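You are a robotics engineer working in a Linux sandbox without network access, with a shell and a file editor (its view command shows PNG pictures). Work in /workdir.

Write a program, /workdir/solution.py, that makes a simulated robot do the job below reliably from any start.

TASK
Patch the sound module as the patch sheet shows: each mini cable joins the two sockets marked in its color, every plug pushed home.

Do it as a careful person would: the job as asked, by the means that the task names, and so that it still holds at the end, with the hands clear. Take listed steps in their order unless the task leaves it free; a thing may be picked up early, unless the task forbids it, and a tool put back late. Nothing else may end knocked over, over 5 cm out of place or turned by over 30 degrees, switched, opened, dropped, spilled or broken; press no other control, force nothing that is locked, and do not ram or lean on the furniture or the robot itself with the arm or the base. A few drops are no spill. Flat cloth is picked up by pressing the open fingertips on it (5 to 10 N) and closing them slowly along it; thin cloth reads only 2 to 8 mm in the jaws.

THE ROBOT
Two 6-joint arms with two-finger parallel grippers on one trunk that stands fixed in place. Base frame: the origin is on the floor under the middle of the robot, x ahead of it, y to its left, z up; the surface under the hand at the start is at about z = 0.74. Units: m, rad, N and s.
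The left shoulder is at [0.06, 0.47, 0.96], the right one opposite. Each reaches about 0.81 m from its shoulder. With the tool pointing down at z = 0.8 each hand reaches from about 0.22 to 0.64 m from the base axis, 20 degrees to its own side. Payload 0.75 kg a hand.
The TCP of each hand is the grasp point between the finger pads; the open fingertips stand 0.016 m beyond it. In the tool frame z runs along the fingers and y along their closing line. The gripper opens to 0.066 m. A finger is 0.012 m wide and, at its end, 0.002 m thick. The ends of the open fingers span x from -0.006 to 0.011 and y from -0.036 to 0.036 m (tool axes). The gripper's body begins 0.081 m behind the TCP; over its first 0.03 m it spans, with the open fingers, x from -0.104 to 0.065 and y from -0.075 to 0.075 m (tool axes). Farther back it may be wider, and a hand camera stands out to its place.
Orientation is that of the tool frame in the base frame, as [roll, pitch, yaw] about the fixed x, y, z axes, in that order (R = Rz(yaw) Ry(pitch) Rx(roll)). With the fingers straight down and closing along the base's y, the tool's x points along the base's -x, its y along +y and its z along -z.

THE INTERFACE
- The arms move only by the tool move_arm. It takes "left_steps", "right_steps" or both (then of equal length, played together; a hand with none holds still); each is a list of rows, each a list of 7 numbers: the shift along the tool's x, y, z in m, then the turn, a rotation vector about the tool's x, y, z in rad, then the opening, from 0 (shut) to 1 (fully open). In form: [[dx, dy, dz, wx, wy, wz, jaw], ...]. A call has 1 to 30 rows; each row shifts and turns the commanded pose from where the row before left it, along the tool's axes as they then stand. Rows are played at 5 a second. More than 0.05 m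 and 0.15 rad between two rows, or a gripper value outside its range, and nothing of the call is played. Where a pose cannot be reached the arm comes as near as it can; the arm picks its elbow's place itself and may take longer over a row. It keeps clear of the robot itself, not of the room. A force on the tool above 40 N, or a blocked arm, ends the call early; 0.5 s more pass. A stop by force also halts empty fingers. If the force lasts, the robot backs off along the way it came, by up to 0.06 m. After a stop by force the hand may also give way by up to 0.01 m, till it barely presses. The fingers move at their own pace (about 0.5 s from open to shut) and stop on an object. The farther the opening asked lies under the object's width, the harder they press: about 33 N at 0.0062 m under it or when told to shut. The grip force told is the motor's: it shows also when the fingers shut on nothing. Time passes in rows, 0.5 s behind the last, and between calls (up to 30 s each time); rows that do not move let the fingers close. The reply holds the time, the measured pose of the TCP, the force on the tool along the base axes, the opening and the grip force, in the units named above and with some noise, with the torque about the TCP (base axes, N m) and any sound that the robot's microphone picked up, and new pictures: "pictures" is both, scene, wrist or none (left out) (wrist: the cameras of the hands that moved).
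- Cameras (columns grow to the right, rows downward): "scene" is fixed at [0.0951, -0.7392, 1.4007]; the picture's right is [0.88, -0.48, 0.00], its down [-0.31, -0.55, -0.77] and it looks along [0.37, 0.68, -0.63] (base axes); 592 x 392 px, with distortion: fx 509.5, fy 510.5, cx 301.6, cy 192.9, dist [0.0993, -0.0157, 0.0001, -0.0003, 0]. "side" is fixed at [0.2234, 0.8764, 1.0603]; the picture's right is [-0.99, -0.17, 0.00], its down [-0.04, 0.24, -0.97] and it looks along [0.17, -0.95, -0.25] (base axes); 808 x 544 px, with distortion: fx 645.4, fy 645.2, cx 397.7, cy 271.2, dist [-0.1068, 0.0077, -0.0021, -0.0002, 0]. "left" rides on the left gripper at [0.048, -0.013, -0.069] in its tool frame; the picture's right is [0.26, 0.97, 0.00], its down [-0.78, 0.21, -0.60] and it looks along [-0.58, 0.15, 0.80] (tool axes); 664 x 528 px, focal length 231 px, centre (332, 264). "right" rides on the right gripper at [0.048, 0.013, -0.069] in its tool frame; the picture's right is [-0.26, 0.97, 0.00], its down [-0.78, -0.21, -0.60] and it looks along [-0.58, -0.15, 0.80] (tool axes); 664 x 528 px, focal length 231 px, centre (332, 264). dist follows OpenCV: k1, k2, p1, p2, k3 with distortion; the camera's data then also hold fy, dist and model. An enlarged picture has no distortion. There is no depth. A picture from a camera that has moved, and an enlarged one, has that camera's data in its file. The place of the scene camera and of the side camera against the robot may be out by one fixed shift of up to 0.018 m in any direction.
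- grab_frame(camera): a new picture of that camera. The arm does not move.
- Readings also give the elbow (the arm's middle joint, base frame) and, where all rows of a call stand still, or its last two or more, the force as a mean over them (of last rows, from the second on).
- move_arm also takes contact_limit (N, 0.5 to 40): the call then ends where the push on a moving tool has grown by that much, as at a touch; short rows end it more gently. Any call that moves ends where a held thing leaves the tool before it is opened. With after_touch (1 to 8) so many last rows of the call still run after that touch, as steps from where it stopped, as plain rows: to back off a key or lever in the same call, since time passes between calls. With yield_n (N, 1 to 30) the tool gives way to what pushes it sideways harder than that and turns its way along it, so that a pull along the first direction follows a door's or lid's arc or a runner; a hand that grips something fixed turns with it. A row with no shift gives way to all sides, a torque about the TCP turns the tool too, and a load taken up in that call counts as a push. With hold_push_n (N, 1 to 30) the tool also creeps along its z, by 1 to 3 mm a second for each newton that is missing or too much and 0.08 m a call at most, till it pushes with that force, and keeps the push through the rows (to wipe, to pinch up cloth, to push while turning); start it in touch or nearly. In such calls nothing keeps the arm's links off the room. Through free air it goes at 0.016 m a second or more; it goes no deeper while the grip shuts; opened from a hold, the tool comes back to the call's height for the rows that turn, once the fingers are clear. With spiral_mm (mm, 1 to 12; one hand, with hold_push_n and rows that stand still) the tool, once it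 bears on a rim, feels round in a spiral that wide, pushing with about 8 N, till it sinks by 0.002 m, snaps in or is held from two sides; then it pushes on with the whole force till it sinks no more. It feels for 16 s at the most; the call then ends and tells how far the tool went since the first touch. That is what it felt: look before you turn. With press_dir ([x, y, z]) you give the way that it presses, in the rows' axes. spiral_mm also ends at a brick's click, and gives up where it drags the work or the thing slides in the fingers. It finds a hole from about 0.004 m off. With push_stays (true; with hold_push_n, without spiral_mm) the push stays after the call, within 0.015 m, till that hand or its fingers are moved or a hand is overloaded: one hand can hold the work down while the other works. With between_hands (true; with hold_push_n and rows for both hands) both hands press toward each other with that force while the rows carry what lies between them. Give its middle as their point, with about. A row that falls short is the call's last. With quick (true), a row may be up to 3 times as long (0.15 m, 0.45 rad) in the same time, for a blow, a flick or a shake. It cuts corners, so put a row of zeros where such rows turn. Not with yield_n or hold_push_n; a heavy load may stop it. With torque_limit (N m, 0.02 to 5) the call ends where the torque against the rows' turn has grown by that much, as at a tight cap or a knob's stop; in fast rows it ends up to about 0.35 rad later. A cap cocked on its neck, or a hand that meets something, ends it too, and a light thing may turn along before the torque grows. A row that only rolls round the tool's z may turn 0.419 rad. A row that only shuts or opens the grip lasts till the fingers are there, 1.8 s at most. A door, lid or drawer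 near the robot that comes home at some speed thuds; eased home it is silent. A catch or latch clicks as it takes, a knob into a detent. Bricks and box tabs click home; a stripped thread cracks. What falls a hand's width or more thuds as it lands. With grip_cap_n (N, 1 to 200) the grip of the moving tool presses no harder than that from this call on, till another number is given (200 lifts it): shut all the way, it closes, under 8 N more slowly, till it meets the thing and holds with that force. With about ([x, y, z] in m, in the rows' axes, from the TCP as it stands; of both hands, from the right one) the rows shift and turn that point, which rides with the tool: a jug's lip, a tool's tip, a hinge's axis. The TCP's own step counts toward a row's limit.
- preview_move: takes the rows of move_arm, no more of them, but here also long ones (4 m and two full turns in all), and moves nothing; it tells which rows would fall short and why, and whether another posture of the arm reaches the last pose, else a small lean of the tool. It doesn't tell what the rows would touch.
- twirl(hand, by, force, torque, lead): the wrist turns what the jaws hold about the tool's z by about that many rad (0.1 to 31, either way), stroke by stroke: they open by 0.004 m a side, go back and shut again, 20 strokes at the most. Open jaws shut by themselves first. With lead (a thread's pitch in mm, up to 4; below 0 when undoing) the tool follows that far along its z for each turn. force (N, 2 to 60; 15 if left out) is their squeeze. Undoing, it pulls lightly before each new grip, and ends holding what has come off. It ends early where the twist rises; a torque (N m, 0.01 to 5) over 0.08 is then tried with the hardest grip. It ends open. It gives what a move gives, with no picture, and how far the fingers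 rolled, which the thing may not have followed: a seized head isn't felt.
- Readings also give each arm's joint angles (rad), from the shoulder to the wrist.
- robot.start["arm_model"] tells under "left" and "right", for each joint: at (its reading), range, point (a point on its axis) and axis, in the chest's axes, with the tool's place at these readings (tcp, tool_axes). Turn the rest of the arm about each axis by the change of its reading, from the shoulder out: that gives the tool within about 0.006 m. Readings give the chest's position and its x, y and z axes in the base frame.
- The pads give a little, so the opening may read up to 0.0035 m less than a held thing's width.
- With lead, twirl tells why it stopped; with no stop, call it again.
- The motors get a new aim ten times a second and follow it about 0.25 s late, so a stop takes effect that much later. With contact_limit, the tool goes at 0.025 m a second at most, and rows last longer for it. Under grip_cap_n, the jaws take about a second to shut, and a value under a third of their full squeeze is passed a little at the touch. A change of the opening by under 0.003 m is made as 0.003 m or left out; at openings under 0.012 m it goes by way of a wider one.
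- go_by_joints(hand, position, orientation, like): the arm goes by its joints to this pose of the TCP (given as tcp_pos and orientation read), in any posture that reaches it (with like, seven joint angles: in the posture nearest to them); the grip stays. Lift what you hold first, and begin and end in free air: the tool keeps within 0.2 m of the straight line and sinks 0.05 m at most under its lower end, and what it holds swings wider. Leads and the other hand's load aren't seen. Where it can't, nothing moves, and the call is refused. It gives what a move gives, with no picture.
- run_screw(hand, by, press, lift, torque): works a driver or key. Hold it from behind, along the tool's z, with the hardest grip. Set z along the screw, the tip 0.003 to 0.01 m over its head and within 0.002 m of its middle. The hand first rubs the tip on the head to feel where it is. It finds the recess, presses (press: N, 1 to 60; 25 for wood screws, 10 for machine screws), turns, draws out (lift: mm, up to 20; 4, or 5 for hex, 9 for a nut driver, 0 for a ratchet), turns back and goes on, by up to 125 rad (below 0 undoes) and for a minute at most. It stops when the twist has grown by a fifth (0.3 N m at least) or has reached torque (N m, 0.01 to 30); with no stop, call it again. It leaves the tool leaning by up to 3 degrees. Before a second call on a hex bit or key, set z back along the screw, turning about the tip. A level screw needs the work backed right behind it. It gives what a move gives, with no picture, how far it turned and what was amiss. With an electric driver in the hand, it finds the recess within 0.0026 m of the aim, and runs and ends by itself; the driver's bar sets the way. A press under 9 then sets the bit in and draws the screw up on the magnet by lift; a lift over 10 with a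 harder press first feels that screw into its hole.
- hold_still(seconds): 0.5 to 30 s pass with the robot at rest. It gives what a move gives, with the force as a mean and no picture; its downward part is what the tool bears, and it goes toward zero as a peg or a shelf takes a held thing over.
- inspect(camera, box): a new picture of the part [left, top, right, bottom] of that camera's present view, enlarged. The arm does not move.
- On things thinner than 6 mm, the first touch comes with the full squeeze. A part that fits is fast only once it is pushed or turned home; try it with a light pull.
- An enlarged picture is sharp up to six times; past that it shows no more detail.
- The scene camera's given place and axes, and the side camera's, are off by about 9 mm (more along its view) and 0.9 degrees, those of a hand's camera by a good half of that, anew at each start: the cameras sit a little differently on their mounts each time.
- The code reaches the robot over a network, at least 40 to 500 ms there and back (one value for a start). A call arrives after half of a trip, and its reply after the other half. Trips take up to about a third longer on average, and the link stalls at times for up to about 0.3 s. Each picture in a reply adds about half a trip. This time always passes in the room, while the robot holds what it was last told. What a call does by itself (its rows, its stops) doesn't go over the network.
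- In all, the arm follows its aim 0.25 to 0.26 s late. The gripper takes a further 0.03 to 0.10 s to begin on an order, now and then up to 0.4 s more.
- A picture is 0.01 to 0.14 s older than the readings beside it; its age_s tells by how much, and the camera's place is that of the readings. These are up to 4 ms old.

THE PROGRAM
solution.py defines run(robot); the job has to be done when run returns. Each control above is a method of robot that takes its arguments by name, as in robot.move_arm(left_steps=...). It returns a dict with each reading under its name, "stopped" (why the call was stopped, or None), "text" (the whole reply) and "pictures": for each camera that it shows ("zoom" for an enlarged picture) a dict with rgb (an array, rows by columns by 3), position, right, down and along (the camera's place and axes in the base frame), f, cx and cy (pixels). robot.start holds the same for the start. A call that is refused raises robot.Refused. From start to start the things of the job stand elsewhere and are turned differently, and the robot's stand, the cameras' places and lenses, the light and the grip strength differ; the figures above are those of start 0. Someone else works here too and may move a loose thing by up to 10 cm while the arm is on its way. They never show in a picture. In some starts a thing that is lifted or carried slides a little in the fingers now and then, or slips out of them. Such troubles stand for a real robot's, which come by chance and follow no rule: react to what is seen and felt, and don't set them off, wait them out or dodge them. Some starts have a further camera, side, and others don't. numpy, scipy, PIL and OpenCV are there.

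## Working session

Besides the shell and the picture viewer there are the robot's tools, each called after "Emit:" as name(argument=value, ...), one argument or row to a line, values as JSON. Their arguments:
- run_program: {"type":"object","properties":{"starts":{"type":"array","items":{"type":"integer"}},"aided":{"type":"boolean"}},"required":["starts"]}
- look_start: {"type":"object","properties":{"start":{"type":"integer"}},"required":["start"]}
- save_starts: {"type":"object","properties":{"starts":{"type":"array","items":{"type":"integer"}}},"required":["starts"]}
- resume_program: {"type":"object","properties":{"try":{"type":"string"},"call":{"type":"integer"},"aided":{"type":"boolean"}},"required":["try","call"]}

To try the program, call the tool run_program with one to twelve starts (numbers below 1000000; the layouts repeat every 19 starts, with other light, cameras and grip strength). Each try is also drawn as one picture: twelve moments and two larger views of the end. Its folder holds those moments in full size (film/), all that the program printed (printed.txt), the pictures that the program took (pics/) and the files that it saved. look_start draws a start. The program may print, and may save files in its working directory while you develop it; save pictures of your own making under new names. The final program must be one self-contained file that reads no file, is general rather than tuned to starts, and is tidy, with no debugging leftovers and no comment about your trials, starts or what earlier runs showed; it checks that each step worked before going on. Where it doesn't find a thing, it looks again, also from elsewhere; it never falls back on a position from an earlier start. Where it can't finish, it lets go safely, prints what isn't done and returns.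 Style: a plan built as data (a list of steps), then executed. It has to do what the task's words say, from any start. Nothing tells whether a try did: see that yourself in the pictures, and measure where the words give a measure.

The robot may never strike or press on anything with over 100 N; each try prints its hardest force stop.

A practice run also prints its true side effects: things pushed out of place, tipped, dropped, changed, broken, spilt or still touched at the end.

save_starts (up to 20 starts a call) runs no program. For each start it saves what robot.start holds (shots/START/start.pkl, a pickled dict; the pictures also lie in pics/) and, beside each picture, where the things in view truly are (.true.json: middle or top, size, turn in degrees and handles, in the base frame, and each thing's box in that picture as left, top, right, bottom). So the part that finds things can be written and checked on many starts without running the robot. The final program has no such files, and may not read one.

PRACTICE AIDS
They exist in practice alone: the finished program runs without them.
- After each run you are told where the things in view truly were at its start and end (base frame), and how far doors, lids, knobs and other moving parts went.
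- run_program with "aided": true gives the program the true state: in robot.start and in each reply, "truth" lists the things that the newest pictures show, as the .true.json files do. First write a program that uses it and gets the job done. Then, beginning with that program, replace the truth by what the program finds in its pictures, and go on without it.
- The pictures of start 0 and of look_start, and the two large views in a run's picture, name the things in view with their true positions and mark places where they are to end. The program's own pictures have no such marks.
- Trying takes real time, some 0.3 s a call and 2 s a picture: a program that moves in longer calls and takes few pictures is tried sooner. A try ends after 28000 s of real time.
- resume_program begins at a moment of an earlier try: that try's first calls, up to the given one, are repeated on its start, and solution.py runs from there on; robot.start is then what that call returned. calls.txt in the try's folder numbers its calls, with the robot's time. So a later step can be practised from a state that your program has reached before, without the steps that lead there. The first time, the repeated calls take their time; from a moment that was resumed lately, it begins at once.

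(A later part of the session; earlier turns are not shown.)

```bash
cd /workdir && wc -l src/*.py && cat src/a_geometry.py src/b_arm.py src/c_picture.py
```

```text
   100 src/a_geometry.py
   124 src/b_arm.py
    82 src/c_picture.py
   194 src/d_board.py
   205 src/e_plug.py
    77 src/f_world.py
   233 src/g_rig.py
   130 src/h_survey.py
   465 src/i_hold.py
   344 src/j_socket.py
    89 src/k_job.py
     7 src/l_run.py
  2050 total
import collections
import contextlib
import functools
import itertools
import re

import cv2
import numpy as np
from scipy.spatial.transform import Rotation

HANDS = ("left", "right")
OTHER = {"left": "right", "right": "left"}
SIDE = {"left": 1, "right": -1}
X, Y, Z = np.eye(3)
DEG = np.pi / 180


class Trouble(Exception):
    """A step did not have its effect."""


class HeldUp(Trouble):
    """Something kept an arm from its goal."""


# ------------------------------------------------------------------ geometry

def length(v):
    return np.linalg.norm(v, axis=-1)


def unit(v):
    return v / np.maximum(length(v), 1e-12)[..., None]


def frame(rotation=np.eye(3), position=(0, 0, 0)):
    """A 4 x 4 pose, or a stack of them."""
    stack = np.broadcast_shapes(np.shape(rotation)[:-2], np.shape(position)[:-1])
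    pose = np.zeros(stack + (4, 4))
    pose[..., :3, :3], pose[..., :3, 3], pose[..., 3, 3] = rotation, position, 1
    return pose


def shift(vector):
    return frame(position=vector)


def inverse(pose):
    return np.linalg.inv(pose)


def carry(pose, points):
    """Points given in a frame, expressed in that frame's parent."""
    return np.asarray(points) @ pose[:3, :3].T + pose[:3, 3]


def rotation(vector):
    vector = np.asarray(vector, float)
    matrices = Rotation.from_rotvec(vector.reshape(-1, 3)).as_matrix()
    return matrices.reshape(vector.shape + (3,))


def about(axis, angle):
    return rotation(np.multiply.outer(angle, axis))


def rotation_vector(pose):
    return Rotation.from_matrix(pose[..., :3, :3]).as_rotvec()


def aligning(a, b):
    """The smallest rotation that takes direction a to direction b."""
    normal = np.cross(a, b) + 1e-9 * X
    return rotation(unit(normal) * np.arctan2(length(normal), np.dot(a, b)))


def blend(a, b, parts):
    """Poses at the given parts of the straight way from pose a to pose b."""
    turn = np.multiply.outer(parts, rotation_vector(inverse(a) @ b))
    way = np.multiply.outer(parts, b[:3, 3] - a[:3, 3])
    return frame(a[:3, :3] @ rotation(turn), a[:3, 3] + way)


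def attitude(heading, pitch, roll=0.0):
    """Tool axes: fingers raised from straight down by pitch, toward heading."""
    return about(Z, heading) @ about(Y, np.pi - pitch) @ about(Z, roll)


def combinations(*choices):
    """One flat array for each list of choices, covering all their combinations."""
    return [grid.ravel() for grid in np.meshgrid(*choices, indexing="ij")]


def retracted(pose, distance):
    return pose @ shift(-distance * Z)


def level(direction):
    return unit(direction * (1, 1, 0))


# ---------------------------------------------------------------------- arms

UPPER_ARM, FOREARM, HAND = np.hypot(0.3, 0.06), 0.3, 0.2
ELBOW_OFFSET = np.arctan2(0.06, 0.3)
# Working ranges: the elbow and the wrist stay bent, away from their singularities.
JOINT_LOW = np.array([-2.6, -1.5, ELBOW_OFFSET + 0.3, -2.95, 0.25, -2.95])
JOINT_HIGH = np.array([2.6, 1.17, 2.9, 2.95, 2.1, 2.95])
# How far friction lets each joint rest behind its command, and how that grows with each metre of reach.
JOINT_PLAY = np.array([0.0025, 0.0085, 0.0075, 0.003, 0.004, 0.003])
LOAD_PLAY = np.array([0, 0.023, 0, 0, 0, 0])
JOINT_STIFFNESS = np.array([160, 215, 440, 52, 110, 50])
SHOULDER, WRIST = np.array([0, 1, 0, 0, 0, 0]), np.array([0, 0, 0, 1, 1, 1])
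FULL_OPENING = 0.066
FINGER_END, FINGER_MIDDLE = 0.016, 0.0045
BODY_SPHERES = 10


def hand_spheres(side, opening):
    """Spheres (x, y, z, radius) that cover a hand, in its tool frame: first its body, then its fingers."""
    spheres = [(0, 0, -0.14, 0.04), (0, 0, -0.19, 0.036),
               (0.054, -0.014 * side, -0.078, 0.016), (0.036, -0.013 * side, -0.092, 0.012),
               (-0.087, 0, -0.116, 0.026), (-0.05, 0, -0.118, 0.022)]
    spheres += [(0, y, -0.103, 0.027) for y in (-0.052, -0.018, 0.018, 0.052)]
    for z, radius in ((0.012, 0.004), (0.002, 0.007), (-0.012, 0.011), (-0.032, 0.017), (-0.058, 0.023)):
        aside = opening / 2 + 0.7 * radius - 0.002
        spheres += [(FINGER_MIDDLE, sign * aside, z, radius) for sign in (-1, 1)]
    return np.array(spheres)


class Arm:
    """One arm's kinematics and its latest readings."""

    def __init__(self, name, start):
        self.name, self.side = name, SIDE[name]
        self.shoulder = np.array(start["chest position"]) + (0.06, 0.47 * self.side, 0)
        self.lead, self.looseness = np.zeros(6), np.ones(6)
        self.jaw = 1.0
        self.grip = None
        self.read(start)
        self.lens = Picture(start["pictures"][name])
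        self.mount = inverse(self.pose) @ self.lens.pose
        self.home = self.solve(frame(attitude(-0.5 * self.side, 25 * DEG), (0.3, 0.24 * self.side, 1.1)))[0]

    def read(self, reply):
        turn = Rotation.from_euler("xyz", reply[self.name + "_orientation"])
        self.pose = frame(turn.as_matrix(), reply[self.name + "_tcp_pos"])
        self.joints = self.solve(self.pose)[0]
        self.opening = reply[self.name + "_opening"]
        self.force = np.array(reply[self.name + "_wrist_force"])  # DEV

    def links(self, joints):
        """The tool's pose and the elbow's place for joint angles."""
        q = np.moveaxis(joints, -1, 0)
        waist = about(Z, q[0])
        upper, fore = waist @ about(Y, q[1] + ELBOW_OFFSET), waist @ about(Y, q[1] + q[2])
        tool = fore @ about(Z, q[3]) @ about(Y, q[4]) @ about(Z, q[5])
        elbow = self.shoulder + UPPER_ARM * upper[..., 2]
        return frame(tool, elbow + FOREARM * fore[..., 2] + HAND * tool[..., 2]), elbow

    def solve(self, pose):
        """Joint angles for a tool pose, and their least margin (negative: out of reach)."""
        wrist = pose[..., :3, 3] - HAND * pose[..., :3, 2] - self.shoulder
        cosine = (length(wrist) ** 2 - UPPER_ARM ** 2 - FOREARM ** 2) / (2 * UPPER_ARM * FOREARM)
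        bend = np.arccos(np.clip(cosine, -1, 1))
        waist = np.arctan2(wrist[..., 1], wrist[..., 0])
        lean = (np.arctan2(length(wrist[..., :2]), wrist[..., 2])
                - np.arctan2(FOREARM * np.sin(bend), UPPER_ARM + FOREARM * np.cos(bend)))
        w = about(Y, -lean - bend) @ about(Z, -waist) @ pose[..., :3, :3]
        joints = np.stack([waist, lean - ELBOW_OFFSET, bend + ELBOW_OFFSET,
                           np.arctan2(w[..., 1, 2], w[..., 0, 2]),
                           np.arccos(np.clip(w[..., 2, 2], -1, 1)),
                           np.arctan2(w[..., 2, 1], -w[..., 2, 0])], -1)
        return joints, np.minimum(joints - JOINT_LOW, JOINT_HIGH - joints).min(-1)

    def spheres(self, joints, opening=None):
        """Centres and radii of spheres that cover the hand and the arm."""
        pose, elbow = self.links(joints)
        hand = hand_spheres(self.side, self.opening if opening is None else opening)
        centres = hand[:, :3] @ np.swapaxes(pose[..., :3, :3], -1, -2) + pose[..., None, :3, 3]
        wrist = pose[..., :3, 3] - HAND * pose[..., :3, 2]
        arm = [wrist + (elbow - wrist) * part for part in (0.2, 0.4, 0.6, 0.8, 1)]
        return np.concatenate([centres, np.stack(arm, -2)], -2), np.r_[hand[:, 3], [0.04] * len(arm)]

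    def play(self, joints):
        reach = UPPER_ARM * np.sin(joints[1] + ELBOW_OFFSET) + FOREARM * np.sin(joints[1] + joints[2])
        return (JOINT_PLAY + LOAD_PLAY * reach) * self.looseness

    def aims(self, track):
        """Joint commands for a track, from the present one on: each joint is led by its play."""
        aims, lead = [self.joints + self.lead], self.lead
        for before, joints in zip([self.joints, *track], track):
            lead = np.clip(lead + 10 * (joints - before), -self.play(joints), self.play(joints))
            aims.append(joints + lead)
        return np.array(aims)

    def follow(self, before, aims):
        """Tell from where a free move has ended how far each joint's command now leads it."""
        errors, play, joints = np.linspace(-0.05, 0.05, 101)[:, None], self.play(self.joints), before
        moved, leads = self.joints - before, (aims[0] - before, aims[-1] - self.joints)
        if 0.004 < abs(moved[1]) < 0.3 and leads[0][1] * np.sign(moved[1]) < -0.8 * play[1] and leads[1][1] * moved[1] > 0:
            # The shoulder has turned back, which shows how much play it has.
            ratio = abs(leads[1] - leads[0])[1] / (2 * play[1])
            self.looseness[1] = np.clip(self.looseness[1] * np.clip(ratio, 0.7, 1.3) ** 0.3, 0.7, 1.2)
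        for aim in aims:
            joints = np.clip(joints, aim + errors - play, aim + errors + play)
        best = ((abs(joints - self.joints) - 0.002).clip(0) + 0.3 * abs(errors)).argmin(0)
        self.lead = aims[-1] + errors[best, 0] - self.joints

    def slopes(self, point):
        """How a point of the tool, given in its frame, moves with each joint: one row a joint."""
        places = self.links(self.joints + 1e-6 * np.eye(7, 6))[0][:, :3] @ (*point, 1)
        return (places[:6] - places[6]) / 1e-6

    def give(self, force):
        """How far the joints give way when the tool exerts a force."""
        return self.slopes((0, 0, 0)) @ force / JOINT_STIFFNESS

    def steps(self, track):
        """Shifts and turns, in the tool's axes, from each pose of a joint track to the next."""
        poses = self.links(track)[0]
        steps = inverse(poses[:-1]) @ poses[1:]
        return np.c_[steps[:, :3, 3], rotation_vector(steps)]


# ------------------------------------------------------------------ pictures

# Colours as (log red/green, log blue/green).
COLOURS = {"green": (-0.29, -0.42), "yellow": (0.28, -1.12), "red": (1.0, -0.26),
           "purple": (0.38, 0.35), "blue": (-0.15, 0.19), "orange": (0.7, -0.9)}
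BACKGROUND = [(0.04, -0.05), (0.12, -0.22), (0.26, -0.48), (0.38, -0.62), (0.47, -0.5), (0.3, -0.25), (0, -0.25)]


def sample(image, pixels):
    """The image's values at pixel positions of any array shape."""
    shape = pixels.shape[:-1]
    grid = np.clip(pixels, -1e4, 1e4).astype(np.float32).reshape(-1, shape[-1], 2)
    values = cv2.remap(image, grid[..., 0], grid[..., 1], cv2.INTER_LINEAR, borderMode=cv2.BORDER_REPLICATE)
    return values.reshape(shape + image.shape[2:])


def blur(image, sigma):
    return cv2.GaussianBlur(image.astype(np.float32), (0, 0), sigma)


def peaks(scores, offsets):
    """For each row of scores: the offset of its peak, between samples, and the peak's height."""
    k = np.clip(scores.argmax(1), 1, len(offsets) - 2)
    before, top, after = (scores[np.arange(len(k)), k + i] for i in (-1, 0, 1))
    part = np.clip(0.5 * (before - after) / np.minimum(before - 2 * top + after, -1e-9), -1, 1)
    return offsets[k] + part * (offsets[1] - offsets[0]), top


def colour_tables():
    """For each colour, a table from chroma (50 cells a unit, 0 in the middle) to likeness, 0 to 1."""
    chroma = np.stack(np.meshgrid(*[np.arange(-100, 101) / 50] * 2), -1)[:, :, None]
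    gaps = {name: length(chroma - np.outer((0.8, 1, 1.2), colour)).min(2) for name, colour in COLOURS.items()}
    background = length(chroma - BACKGROUND).min(2)
    rivals = {name: np.min([background] + [gaps[other] for other in gaps if other != name], 0) for name in gaps}
    return {name: np.clip(0.5 + 1.1 * (rivals[name] - gaps[name]) / (rivals[name] + gaps[name]), 0, 1).astype(np.float32)
            for name in gaps}


COLOUR_TABLES = colour_tables()


class Picture:
    """A hand camera's picture, with its pinhole model and its pose in the base frame."""

    def __init__(self, data):
        self.rgb, self.focus = data["rgb"], data["f"]
        self.centre = np.array([data["cx"], data["cy"]]) - 0.5
        self.size = np.array(self.rgb.shape[1::-1])
        axes = Rotation.from_matrix(np.transpose([data["right"], data["down"], data["along"]]))
        self.pose = frame(axes.as_matrix(), data["position"])
        self.smooth = blur(self.rgb, 0.8) + 12
        self.level = 0.5 * (self.smooth.min(2) + self.smooth.mean(2))
        self.hidden = np.zeros(self.level.shape, np.uint8)

    def pixel(self, points):
        return points[..., :2] / np.maximum(points[..., 2:], 1e-4) * self.focus + self.centre

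    def ray(self, pixels):
        slope = (pixels - self.centre) / self.focus
        return unit(np.concatenate([slope, np.ones_like(slope[..., :1])], -1))

    def slope(self, points, across):
        """How far points move across the picture, in given directions, per metre of their shift."""
        depth = points[:, 2:]
        return np.c_[across, -(across * points[:, :2]).sum(1, keepdims=True) / depth] * self.focus / depth

    def shows(self, pixels, border=1):
        return ((pixels >= border) & (pixels <= self.size - 1 - border)).all(-1)

    def hide(self, corners):
        """Mark what lies behind the hull of these points as hidden."""
        cv2.fillConvexPoly(self.hidden, cv2.convexHull(self.pixel(corners).round().astype(np.int32)), 1)

    def clear(self, pixels):
        return sample(self.hidden, pixels) == 0

    def likeness(self, colour):
        """How much each pixel looks like this colour, from 0 to 1."""
        chroma = np.log(self.smooth[..., ::2] / self.smooth[..., 1:2])
        return sample(COLOUR_TABLES[colour], 100 + 50 * chroma)
```

```bash
cd /workdir && cat src/d_board.py src/e_plug.py
```

```text
# ------------------------------------------- the panel, the sheet, the fingers

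TABLE_Z, PANEL_Z = 0.74, 0.785
SHEET_SLOPE, SHEET_FOOT, SHEET_TOP, SHEET_SIDE = 61 * DEG, -0.204, 0.097, 0.21
# Sockets as (row, column): row 0 is at the front, column 0 on the left.
SOCKETS = [(row, column) for row in range(3) for column in range(6) if row < 2 or column > 3]


def edge(start, end, light, count):
    """Rows of (point, tangent, direction to the light side) along a straight edge."""
    return np.c_[np.linspace(start, end, count), np.tile([*unit(np.subtract(end, start)), *light], (count, 1))]


def edge_pixels(picture, pose, edges):
    """Pixels of edge points, their normals in the picture, and pixels per metre across them."""
    points, tangents, light = edges[:, :3], edges[:, 3:6], edges[:, 6:]
    seen = picture.pixel(carry(pose, points))
    across = unit((picture.pixel(carry(pose, points + 1e-4 * tangents)) - seen)[:, ::-1] * (1, -1))
    scale = ((picture.pixel(carry(pose, points + 1e-4 * light)) - seen) * across).sum(1) * 1e4
    return seen, across * np.sign(scale)[:, None], abs(scale)


def fit_edges(picture, pose, edges, reaches, stiffness=(1e4,) * 3 + (1e2,) * 3, anchor=None):
    """Pull a rigid model's edges onto the picture's: its pose in the camera, hits and hit rate."""
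    offsets = np.linspace(-1, 1, 25)
    for reach in reaches:
        seen, across, scale = edge_pixels(picture, pose, edges)
        shown = picture.shows(seen, 4) & (carry(pose, edges[:, :3])[:, 2] > 0.02) & picture.clear(seen)
        if shown.sum() < 20:
            return pose, 0, 0
        points, seen, across = edges[shown, :3], seen[shown], across[shown]
        span = np.maximum(scale[shown] * reach, 2.5)
        line = seen[:, None] + across[:, None] * np.outer(span, offsets)[..., None]
        light, dark = (sample(picture.level, line + sign * across[:, None]) for sign in (1, -1))
        rise = (light - dark) / light.mean(1, keepdims=True)
        offset, strength = peaks(rise * (1 - 0.4 * offsets ** 2), offsets)
        found, sharp = seen + across * (offset * span)[:, None], strength > 0.08
        for narrowing in 0.7 ** np.arange(6):
            placed = carry(pose, points)
            miss = ((found - picture.pixel(placed)) * across).sum(1)
            slope = picture.slope(placed, across)
            weight = sharp / (1 + (miss / np.maximum(0.4, 0.5 * span * narrowing)) ** 2) ** 2
            pose = stepped(pose, np.c_[slope, np.cross(placed, slope)], miss, weight, stiffness, anchor)
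    hits = sharp & (abs(miss) < 0.8)
    return pose, hits.sum(), np.average(hits, weights=scale[shown].clip(1, 4000))


def stepped(pose, slopes, misses, weights, stiffness, anchor=None):
    """The pose after one least-squares step; a stiffness holds it toward the anchor."""
    drift = np.eye(4) if anchor is None else pose @ inverse(anchor)
    pull = slopes.T * weights
    step = np.linalg.solve(pull @ slopes + np.diag(stiffness),
                           pull @ misses - stiffness * np.r_[drift[:3, 3], rotation_vector(drift)])
    return frame(rotation(step[3:]), step[:3]) @ pose


class Board:
    """A light, flat face with the sockets as dark dots, column lines, headers and a border.

    Its frame has x along the columns, y to the left and z out of the face.
    """

    def __init__(self, pitch, radius, header, back, side):
        self.pitch, self.radius = np.array(pitch), radius
        self.dots = np.array([[(r - 1) * pitch[0], (2.5 - c) * pitch[1], 0] for r, c in SOCKETS])
        turns = about(Z, np.arange(16) * np.pi / 8)
        edges = [np.c_[dot + radius * turns[..., 0], turns[..., 1], turns[..., 0]] for dot in self.dots]
        front, rear = header + 0.004, back - 0.005
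        for sign in (-1, 1):
            for y in np.arange(-2, 3) * pitch[1] + sign * 0.0004:
                edges.append(edge((front, y, 0), (rear, y, 0), sign * Y, 10))
            edges.append(edge((front, sign * side, 0), (rear, sign * side, 0), -sign * Y, 20))
        for y in (np.arange(6) - 2.5) * pitch[1]:
            edges.append(edge((header, y - 0.4 * pitch[1], 0), (header, y + 0.4 * pitch[1], 0), X, 8))
        self.edges = np.vstack(edges + [edge((back, -0.95 * side, 0), (back, 0.95 * side, 0), -X, 30)])

    def dot(self, socket):
        return self.dots[SOCKETS.index(socket)]

    def fit(self, picture, pose):
        return fit_edges(picture, pose, self.edges, (0.003, 0.002, 0.001, 0.001))

    def dark_dots(self, picture, guess, spread):
        """Places in the guessed plane where the picture shows dots of the right size."""
        cell = self.radius / 6
        half = self.pitch * (1.6, 3.1) + spread
        x, y = np.meshgrid(*(np.arange(-h, h, cell / 2) for h in half), indexing="ij")
        pixels = picture.pixel(carry(guess, np.stack([x, y, 0 * x], -1)))
        flat = np.where(picture.shows(pixels), np.log(sample(picture.level, pixels)), 0)
        flat = blur(cv2.resize(flat, None, fx=0.5, fy=0.5, interpolation=cv2.INTER_AREA), 0.8)
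        cells = np.stack(np.indices(flat.shape)[::-1], -1)
        contrast = np.sort([sample(flat, cells + 8.5 * way) - sample(flat, cells + 4 * way)
                            for way in about(Z, np.arange(12) * np.pi / 6)[:, :2, 0]], 0).clip(None, 0.6)
        score = contrast[1] - 0.3 * (contrast[10] - contrast[1]) + 0.1 * contrast.mean(0).clip(0)
        tops = np.argwhere((score == cv2.dilate(score, np.ones((11, 11)))) & (score > 0.04))
        return (tops[np.argsort(-score[tuple(tops.T)])[:40]] + 0.25) * cell - half

    @staticmethod
    def pose_from_dots(picture, guess, dots, pixels):
        pose, dots, across = guess, np.repeat(dots, 2, 0), np.tile(np.eye(2), (len(dots), 1))
        for narrowing in 0.6 ** np.arange(8):
            placed = carry(pose, dots)
            metres = placed[:, 2] / picture.focus
            miss = ((np.repeat(pixels, 2, 0) - picture.pixel(placed)) * across).sum(1) * metres
            slope = picture.slope(placed, across) * metres[:, None]
            weight = 1 / (1 + (miss / (0.03 * narrowing + 0.001)) ** 2)
            pose = stepped(pose, np.c_[slope, np.cross(placed, slope)], miss, weight, (1e-3,) * 3 + (1e-4,) * 3, guess)
        return pose

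    def settle(self, picture, pose, pixels):
        """Fit the board from a rough pose: first to the nearest of the dots at these pixels, then to edges."""
        rays, eye = picture.ray(pixels) @ pose[:3, :3], inverse(pose)[:3, 3]
        gaps = length(self.dots[:, None] - eye + rays * eye[2] / rays[:, 2:])
        near = gaps.min(1, initial=1) < 0.011
        if near.sum() >= 4:
            pose = self.pose_from_dots(picture, pose, self.dots[near], pixels[gaps.argmin(1)[near]])
        return self.fit(picture, pose)

    def find(self, picture, guess, spread, marks=()):
        """The board's pose in the camera's frame, within spread of the guess, or None.

        marks are pairs of a point on the board and the colour that it has.
        """
        places = self.dark_dots(picture, guess, spread)
        pixels = picture.pixel(carry(guess, np.c_[places, np.zeros(len(places))]))
        seen, model = places @ (1, 1j), self.dots[:, :2] @ (1, 1j)
        matches = set()
        for a, b in itertools.permutations(seen, 2):
            twist = (b - a) / (1j * self.pitch[1])
            if abs(abs(twist) - 1) > 0.25 or abs(np.angle(twist)) > 0.45:
                continue
            for dot in model[abs(model - a) < 1.3 * spread]:
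                gaps = abs((a + twist * (model - dot))[:, None] - seen)
                near = gaps.min(1) < 0.005 + 0.05 * abs(model - dot)
                if near.sum() >= 3:
                    matches.add(tuple(np.where(near, gaps.argmin(1), -1)))
        steps = [step for step in (seen[:5, None] - model).ravel() if abs(step) < min(spread, 0.045)]
        starts = [guess @ shift((step.real, step.imag, 0)) for step in [0j] + steps[:5]]
        starts += [self.pose_from_dots(picture, guess, self.dots[match >= 0], pixels[match[match >= 0]])
                   for match in map(np.array, sorted(matches, key=lambda m: m.count(-1))[:4])]
        likeness = {colour: picture.likeness(colour) for _, colour in marks}

        def merit(fit):
            spots = [(picture.pixel(carry(fit[0], [point])), colour) for point, colour in marks]
            shares = [sample(likeness[colour], spot)[0] for spot, colour in spots if picture.shows(spot) & picture.clear(spot)]
            return fit[1] * fit[2] * (0.3 + np.mean(shares + [0.5]))

        def best_of(starts):
            return max([fit for start in starts for fit in (self.fit(picture, start), self.settle(picture, start, pixels))], key=merit)

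        best = best_of(starts)
        # The pattern repeats: where the guess is loose, the neighbouring readings must fit worse.
        for _ in range(4 if spread > 0.02 else 0):
            rival = best_of([best[0] @ shift([*step, 0]) for step in [(0, 1), (0, -1), (1, 0), (-1, 0)] * self.pitch])
            if merit(rival) <= merit(best):
                break
            best = rival
        self.last = best  # DEV
        return best[0] if best[1] >= (70 if spread > 0.02 else 30) and best[2] >= 0.45 else None


PANEL = Board((0.046, 0.048), 0.0061, header=-0.0761, back=0.073, side=0.1485)
SHEET = Board((0.0472, 0.0622), 0.0085, header=-0.0747, back=0.064, side=0.188)


def finger_edges(opening, sign):
    """The outline of one finger's end as the hand's camera sees it, in the tool frame."""
    edges = np.vstack([edge((0.0008, 0, 0.016), (0.0075, 0, 0.016), Z, 10),
                       edge((-0.0013, 0, 0.014), (-0.0062, 0, -0.014), -X, 12),
                       edge((0.0117, -0.0012, 0.010), (0.0155, 0.0042, -0.006), X + Y, 10)])
    edges[:, 1] += opening / 2
    return edges * np.tile((1, sign, 1), 3)


def finger_corners(opening, sign):
    """Points whose hull is what one finger hides from the hand's camera."""
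    corners = np.array([(-0.001, 0, 0.0165), (0.009, 0, 0.0165), (-0.013, 0, -0.052),
                        (0.023, 0.015, -0.038), (0, 0.04, -0.05)])
    return (corners + opening / 2 * Y) * (1, sign, 1)


def find_mount(pictures, mount, opening):
    """The camera's true pose in the tool frame, from where it sees the open fingertips before various backgrounds; or None."""
    edges = np.vstack([finger_edges(opening, sign) for sign in (-1, 1)])
    tool = inverse(mount)
    across = 2.5 * edge_pixels(pictures[0], tool, edges)[1]
    shifts = np.transpose(combinations(*[np.linspace(-0.014, 0.014, 25)] * 3))
    pixels = pictures[0].pixel(carry(tool, edges[:, :3]) + shifts[:, None])
    contrasts = np.log([sample(picture.level, pixels + across) / sample(picture.level, pixels - across) for picture in pictures])
    best = shift(shifts[np.tanh(contrasts / 0.3).sum((0, 2)).argmax()]) @ tool
    pose, _, rate = max((fit_edges(picture, best, edges, (0.0012, 0.001, 0.001), (1e4,) * 3 + (5e3,) * 3, tool)
                         for picture in pictures), key=lambda fit: fit[2])
    return inverse(pose) if rate > 0.75 else None

# --------------------------------------------------------------------- plugs
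# A plug's frame has its origin at the pin's tip and its z along the pin, away from the cable.

PIN, BARREL_END, PLUG_END = 0.014, 0.040, 0.050
PIN_RADIUS, BARREL_RADIUS = 0.00175, 0.0055
PLUG_MIDDLE = 0.027


def plug_frame(point, axis, back=0.0):
    """The frame of a plug whose axis passes through point, so far back from its tip."""
    return frame(aligning(Z, axis), point + back * axis)


def on_axis(plug, back):
    return plug[:3, 3] - np.multiply.outer(back, plug[:3, 2])


def near_rim(plug, eye):
    """The point of the barrel's front rim that is nearest to the eye."""
    middle = on_axis(plug, PIN)
    return middle + BARREL_RADIUS * np.cross(plug[:3, 2], unit(np.cross(eye - middle, plug[:3, 2])))


def plug_radius(back):
    return np.interp(back, (0, 0.0025, PIN, PIN + 1e-6, BARREL_END, BARREL_END + 1e-6, PLUG_END, PLUG_END + 1e-6),
                     (0.001, PIN_RADIUS, PIN_RADIUS, BARREL_RADIUS, BARREL_RADIUS, 0.0045, 0.0028, PIN_RADIUS))


# Points of a plug's outline: how far back they lie, their angle round the axis from its near side, which way is
# outward (aside, ahead), and whether the plug's colour ends there.
BACKS, ROUND, ASIDE, AHEAD, COLOURED = np.transpose(
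    [(back, sign * angle * DEG, sign * aside, ahead, coloured) for backs, angles, aside, ahead, coloured in (
        ([PIN + 2e-6], [25, 45, 62], 0, 1, 1),  # the front rim, against what is behind it
        ([PIN + 2e-6], [25, 45, 62], 0, 1, 0),  # its near arc, where the front face shows
        ([*np.linspace(0.0155, 0.0385, 9), 0.042, 0.045, 0.048], [90], 1, 0, 1),  # barrel and cone
        ([BARREL_END], [20, 45, 70], 0, -1, 0),  # the rear rim
        ([0.0035, 0.0065, 0.0095], [90], 1, 0, 0),  # the pin
        ([0.0012], [90], 1, 0.3, 0), ([0], [15, 45], 0, 1, 0))  # its tip
     for back in backs for angle in angles for sign in (-1, 1)])
RADII = plug_radius(BACKS)
WITHIN = np.r_[6:12, 6:len(BACKS)]  # the points within which the colour is looked for: the front face may be dark


def outline_pixels(picture, tips, axes):
    """The outline of a plug, or of each of a stack, and steps of a millimetre outward from it."""
    tips, axes = tips[..., None, :], axes[..., None, :]
    side = unit(np.cross(axes, tips))
    near, middles = np.cross(axes, side), tips - BACKS[:, None] * axes
    far_arc = (AHEAD == 1) & ((COLOURED > 0) | (BACKS == 0)) & ((middles * axes).sum(-1) < 0)
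    nearness = np.where(ASIDE, (RADII / abs((tips * near).sum(-1))).clip(0, 1), np.cos(ROUND) * np.where(far_arc, -1, 1))
    points = middles + RADII[:, None] * (np.sin(ROUND)[:, None] * side + nearness[..., None] * near)
    seen = picture.pixel(points)
    outward = unit(picture.pixel(points + 0.001 * (ASIDE[:, None] * side + AHEAD[:, None] * axes)) - seen)
    return seen, outward * 0.001 * picture.focus / length(middles)[..., None]


def contrast(picture, pixels, steps):
    """How unlike the picture is a step before and a step behind each pixel."""
    before, behind = sample(picture.smooth, pixels - steps), sample(picture.smooth, pixels + steps)
    return np.sqrt(2 * abs(before - behind).sum(-1) / (before + behind).sum(-1)).clip(0, 0.8)


def plug_merits(picture, likeness, tips, axes):
    """How well each of a stack of plugs agrees with the picture's edges and colours; about 1 for a true one."""
    seen, outward = outline_pixels(picture, tips, axes)
    pixel = 1 / np.median(length(outward))
    edges = sum(contrast(picture, seen, step * outward) for step in (max(0.12, 0.6 * pixel), max(0.4, 1.2 * pixel)))
    gate = sample(likeness, seen - 2 * outward)[..., WITHIN] - sample(likeness, seen + 1.2 * outward)
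    merits = np.where(COLOURED, 0.7 * gate + edges * (0.4 + 0.55 * gate.clip(0)), 0.65 * edges)
    return np.where(picture.shows(seen) & picture.clear(seen), merits, 0.4 + 0.45 * COLOURED).mean(-1)


def varied(plug, shifts, tilts):
    """Tips and axes of a plug whose middle is shifted and whose axis is tilted by these vectors."""
    axes = unit(plug[:3, 2] + tilts)
    return on_axis(plug, PLUG_MIDDLE) + shifts + PLUG_MIDDLE * axes, axes


def search_plug(picture, likeness, plug, ranges):
    """The plug near a guess that agrees best with the picture, found by differential evolution, and its merit.

    ranges are three vectors by which the guess may be shifted and two by which it may be tilted.
    """
    def placed(tries):
        return varied(plug, tries[..., :3] @ ranges[:3], tries[..., 3:] @ ranges[3:])

    def merits(tries):
        return plug_merits(picture, likeness, *placed(tries)) - 0.03 * length(tries) ** 2

    chance, crowd = np.random.default_rng(0), 100
    tries = chance.uniform(-1, 1, (8 * crowd, 5))
    scores = merits(tries)
    tries, scores = tries[np.argsort(-scores)[:crowd]], np.sort(scores)[::-1][:crowd]
    for _ in range(36):
        a, b, leader = chance.integers([[crowd], [crowd], [crowd // 6]], size=(3, crowd))
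        rivals = tries + chance.uniform(0.3, 0.9, (crowd, 1)) * (tries[np.argsort(-scores)[leader]] - tries + tries[a] - tries[b])
        rival_scores = merits(rivals)
        tries, scores = np.where((rival_scores > scores)[:, None], rivals, tries), np.maximum(rival_scores, scores)
    return plug_frame(*placed(tries[scores.argmax()])), scores.max()


def find_tip(picture, plug):
    """The pixel of the middle of the pin's tip, from its chamfered outline; None unless that is plain to see."""
    axis, side = plug[:3, 2], unit(np.cross(plug[:3, 2], plug[:3, 3]))
    near = np.cross(axis, side)
    backs, signs = combinations(np.array([0.0004, 0.001, 0.0016, 0.0022, 0.003]), (-1, 1))
    points = np.vstack([on_axis(plug, backs) + np.outer(signs * plug_radius(backs), side),
                        plug[:3, 3] + np.outer((-0.0005, 0, 0.0005), side) + 0.0009 * np.sign(plug[:3, 3] @ axis) * near])
    steps = 0.0003 * np.vstack([np.outer(signs, side) + 0.3 * axis, [axis] * 3])
    onward, aside = np.linspace(-0.0016, 0.0016, 17), np.linspace(-0.0008, 0.0008, 9)
    points = points + np.outer(onward, axis)[:, None, None] + np.outer(aside, side)[:, None]
    scores = contrast(picture, picture.pixel(points), picture.pixel(points + steps) - picture.pixel(points)).clip(0, 0.6).mean(2)
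    (onward,), (strength,) = peaks(scores.max(1)[None], onward)
    (aside,), _ = peaks(scores.max(0)[None], aside)
    seen = picture.pixel(plug[:3, 3] + onward * axis + aside * side)
    return seen if strength > 0.35 and abs(onward) < 0.0013 and picture.shows(seen, 3) else None


def refined(picture, plug, whole):
    """A plug that is nearly right, pulled onto the edges nearest to its outline; whole means that its tip shows."""
    def placed(step):
        return varied(plug, 0.0015 * step[:3], 0.03 * plug[:3, :2] @ step[3:])

    step, offsets = np.zeros(5), np.linspace(-1, 1, 21)
    for _ in range(2):
        seen, outward = outline_pixels(picture, *placed(step))
        scale, outward = length(outward).mean(), unit(outward)
        span, noise = max(0.6 * scale, 2), 0.25 + 0.05 * scale
        lines = seen[:, None] + outward[:, None] * span * offsets[:, None]
        offset, strength = peaks(contrast(picture, lines, outward[:, None] * max(0.05 * scale, 0.7)) * (1 - 0.3 * offsets ** 2), offsets)
        found = seen + outward * (offset * span)[:, None]
        usable = picture.shows(seen, 3) & picture.clear(seen) & (strength > 0.15) & (BACKS > (0.002 if whole else 0.008))
        tip = find_tip(picture, plug_frame(*placed(step))) if whole and scale > 2 else None

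        def misses(step):
            across = ((outline_pixels(picture, *placed(step))[0] - found) * outward).sum(1)
            return np.r_[across / noise, (0, 0) if tip is None else (picture.pixel(placed(step)[0]) - tip) / noise, step]

        for width in (4, 2.5, 1.5):
            miss = misses(step)
            slopes = np.transpose([100 * (misses(step + nudge) - miss) for nudge in np.eye(5) / 100])
            pull = slopes.T * np.r_[usable * (0.12 + 0.18 * COLOURED) / (1 + (miss[:-7] / width) ** 2) ** 2, 0.6, 0.6, np.ones(5)]
            step = step - np.linalg.solve(pull @ slopes, pull @ miss)
    refined.last = tip  # DEV
    return plug_frame(*placed(step))


def fit_plug(picture, likeness, plug, ranges, whole=True):
    """A plug's frame in the camera and its merit, searched for around a guess. Deep shade may be of any colour."""
    shade = 0.5 * np.clip((45 - picture.level) / 20, 0, 1)
    soft = blur(np.maximum(likeness, shade), 0.0005 * picture.focus / length(plug[:3, 3]))
    plug, merit = search_plug(picture, soft, plug, ranges)
    fit_plug.rough = plug  # DEV
    return refined(picture, plug, whole), merit


def view_ranges(plug, depth, tilt):
    """Search ranges for a plug whose place in the picture is known better than its depth and its tilt."""
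    sight = unit(on_axis(plug, PLUG_MIDDLE))
    side = unit(np.cross(plug[:3, 2], sight))
    return np.array([0.003 * side, 0.007 * np.cross(side, sight), depth * sight, 0.25 * side, tilt * np.cross(side, plug[:3, 2])])


@functools.cache
def plug_template(angle, cell):
    """Weights that reward a plug's colour on its body and punish it around; centred on its middle."""
    half = int(0.034 / cell) + 1
    x, y = (np.indices((6 * half + 3,) * 2) - (3 * half + 1)) * cell / 3
    back = PLUG_MIDDLE - x * np.cos(angle) - y * np.sin(angle)
    aside = abs(y * np.cos(angle) - x * np.sin(angle))
    body = (back > PIN) & (back < 0.058) & (aside < plug_radius(back))
    around = (back > 0.005) & (back < 0.058) & (aside < 0.0095) & ((back < PIN - 0.001) | (aside > plug_radius(back) + 0.001))
    weights = (body / body.sum() - around / around.sum()).astype(np.float32)
    return 9 * cv2.resize(weights, (2 * half + 1,) * 2, interpolation=cv2.INTER_AREA)


def spot_plugs(picture, likeness, plane, spread, swing, scales):
    """Rough frames of plug-shaped patches in a plane, the likeliest first.

    They lie within spread of the plane's origin and point within swing of its x.
    """
    cell = 0.0014
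    axis = np.arange(-spread - 0.035, spread + 0.035, cell)
    x, y = np.meshgrid(axis, axis, indexing="ij")
    points = carry(plane, np.stack([x, y, 0 * x], -1))
    pixels = picture.pixel(points)
    soft = blur(likeness, max(0.3, 0.4 * cell * picture.focus / length(plane[:3, 3])))
    flat = sample(soft, pixels) * picture.shows(pixels) * (np.hypot(x, y) < spread + 0.035)
    rows, columns = np.nonzero(blur(flat, 2) > 0.55)
    if not len(rows):
        return []
    window = np.s_[max(0, rows.min() - 25):rows.max() + 25, max(0, columns.min() - 25):columns.max() + 25]
    flat, points = flat[window], points[window]
    angles = np.arange(-swing, swing + 0.01, 12 * DEG)
    kinds = list(itertools.product(angles, scales))
    scores = np.array([cv2.filter2D(flat, -1, plug_template(angle, cell / scale)) for angle, scale in kinds])
    best = scores.max(0)
    tops = np.argwhere((best == cv2.dilate(best, np.ones((13, 13)))) & (best > 0.33))
    plugs = []
    for i, j in tops[np.argsort(-best[tuple(tops.T)])[:4]]:
        angle, scale = kinds[scores[:, i, j].argmax()]
        plugs.append(plug_frame(points[i, j] / scale, plane[:3, :3] @ about(Z, angle)[:, 0], PLUG_MIDDLE))
    return plugs
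```

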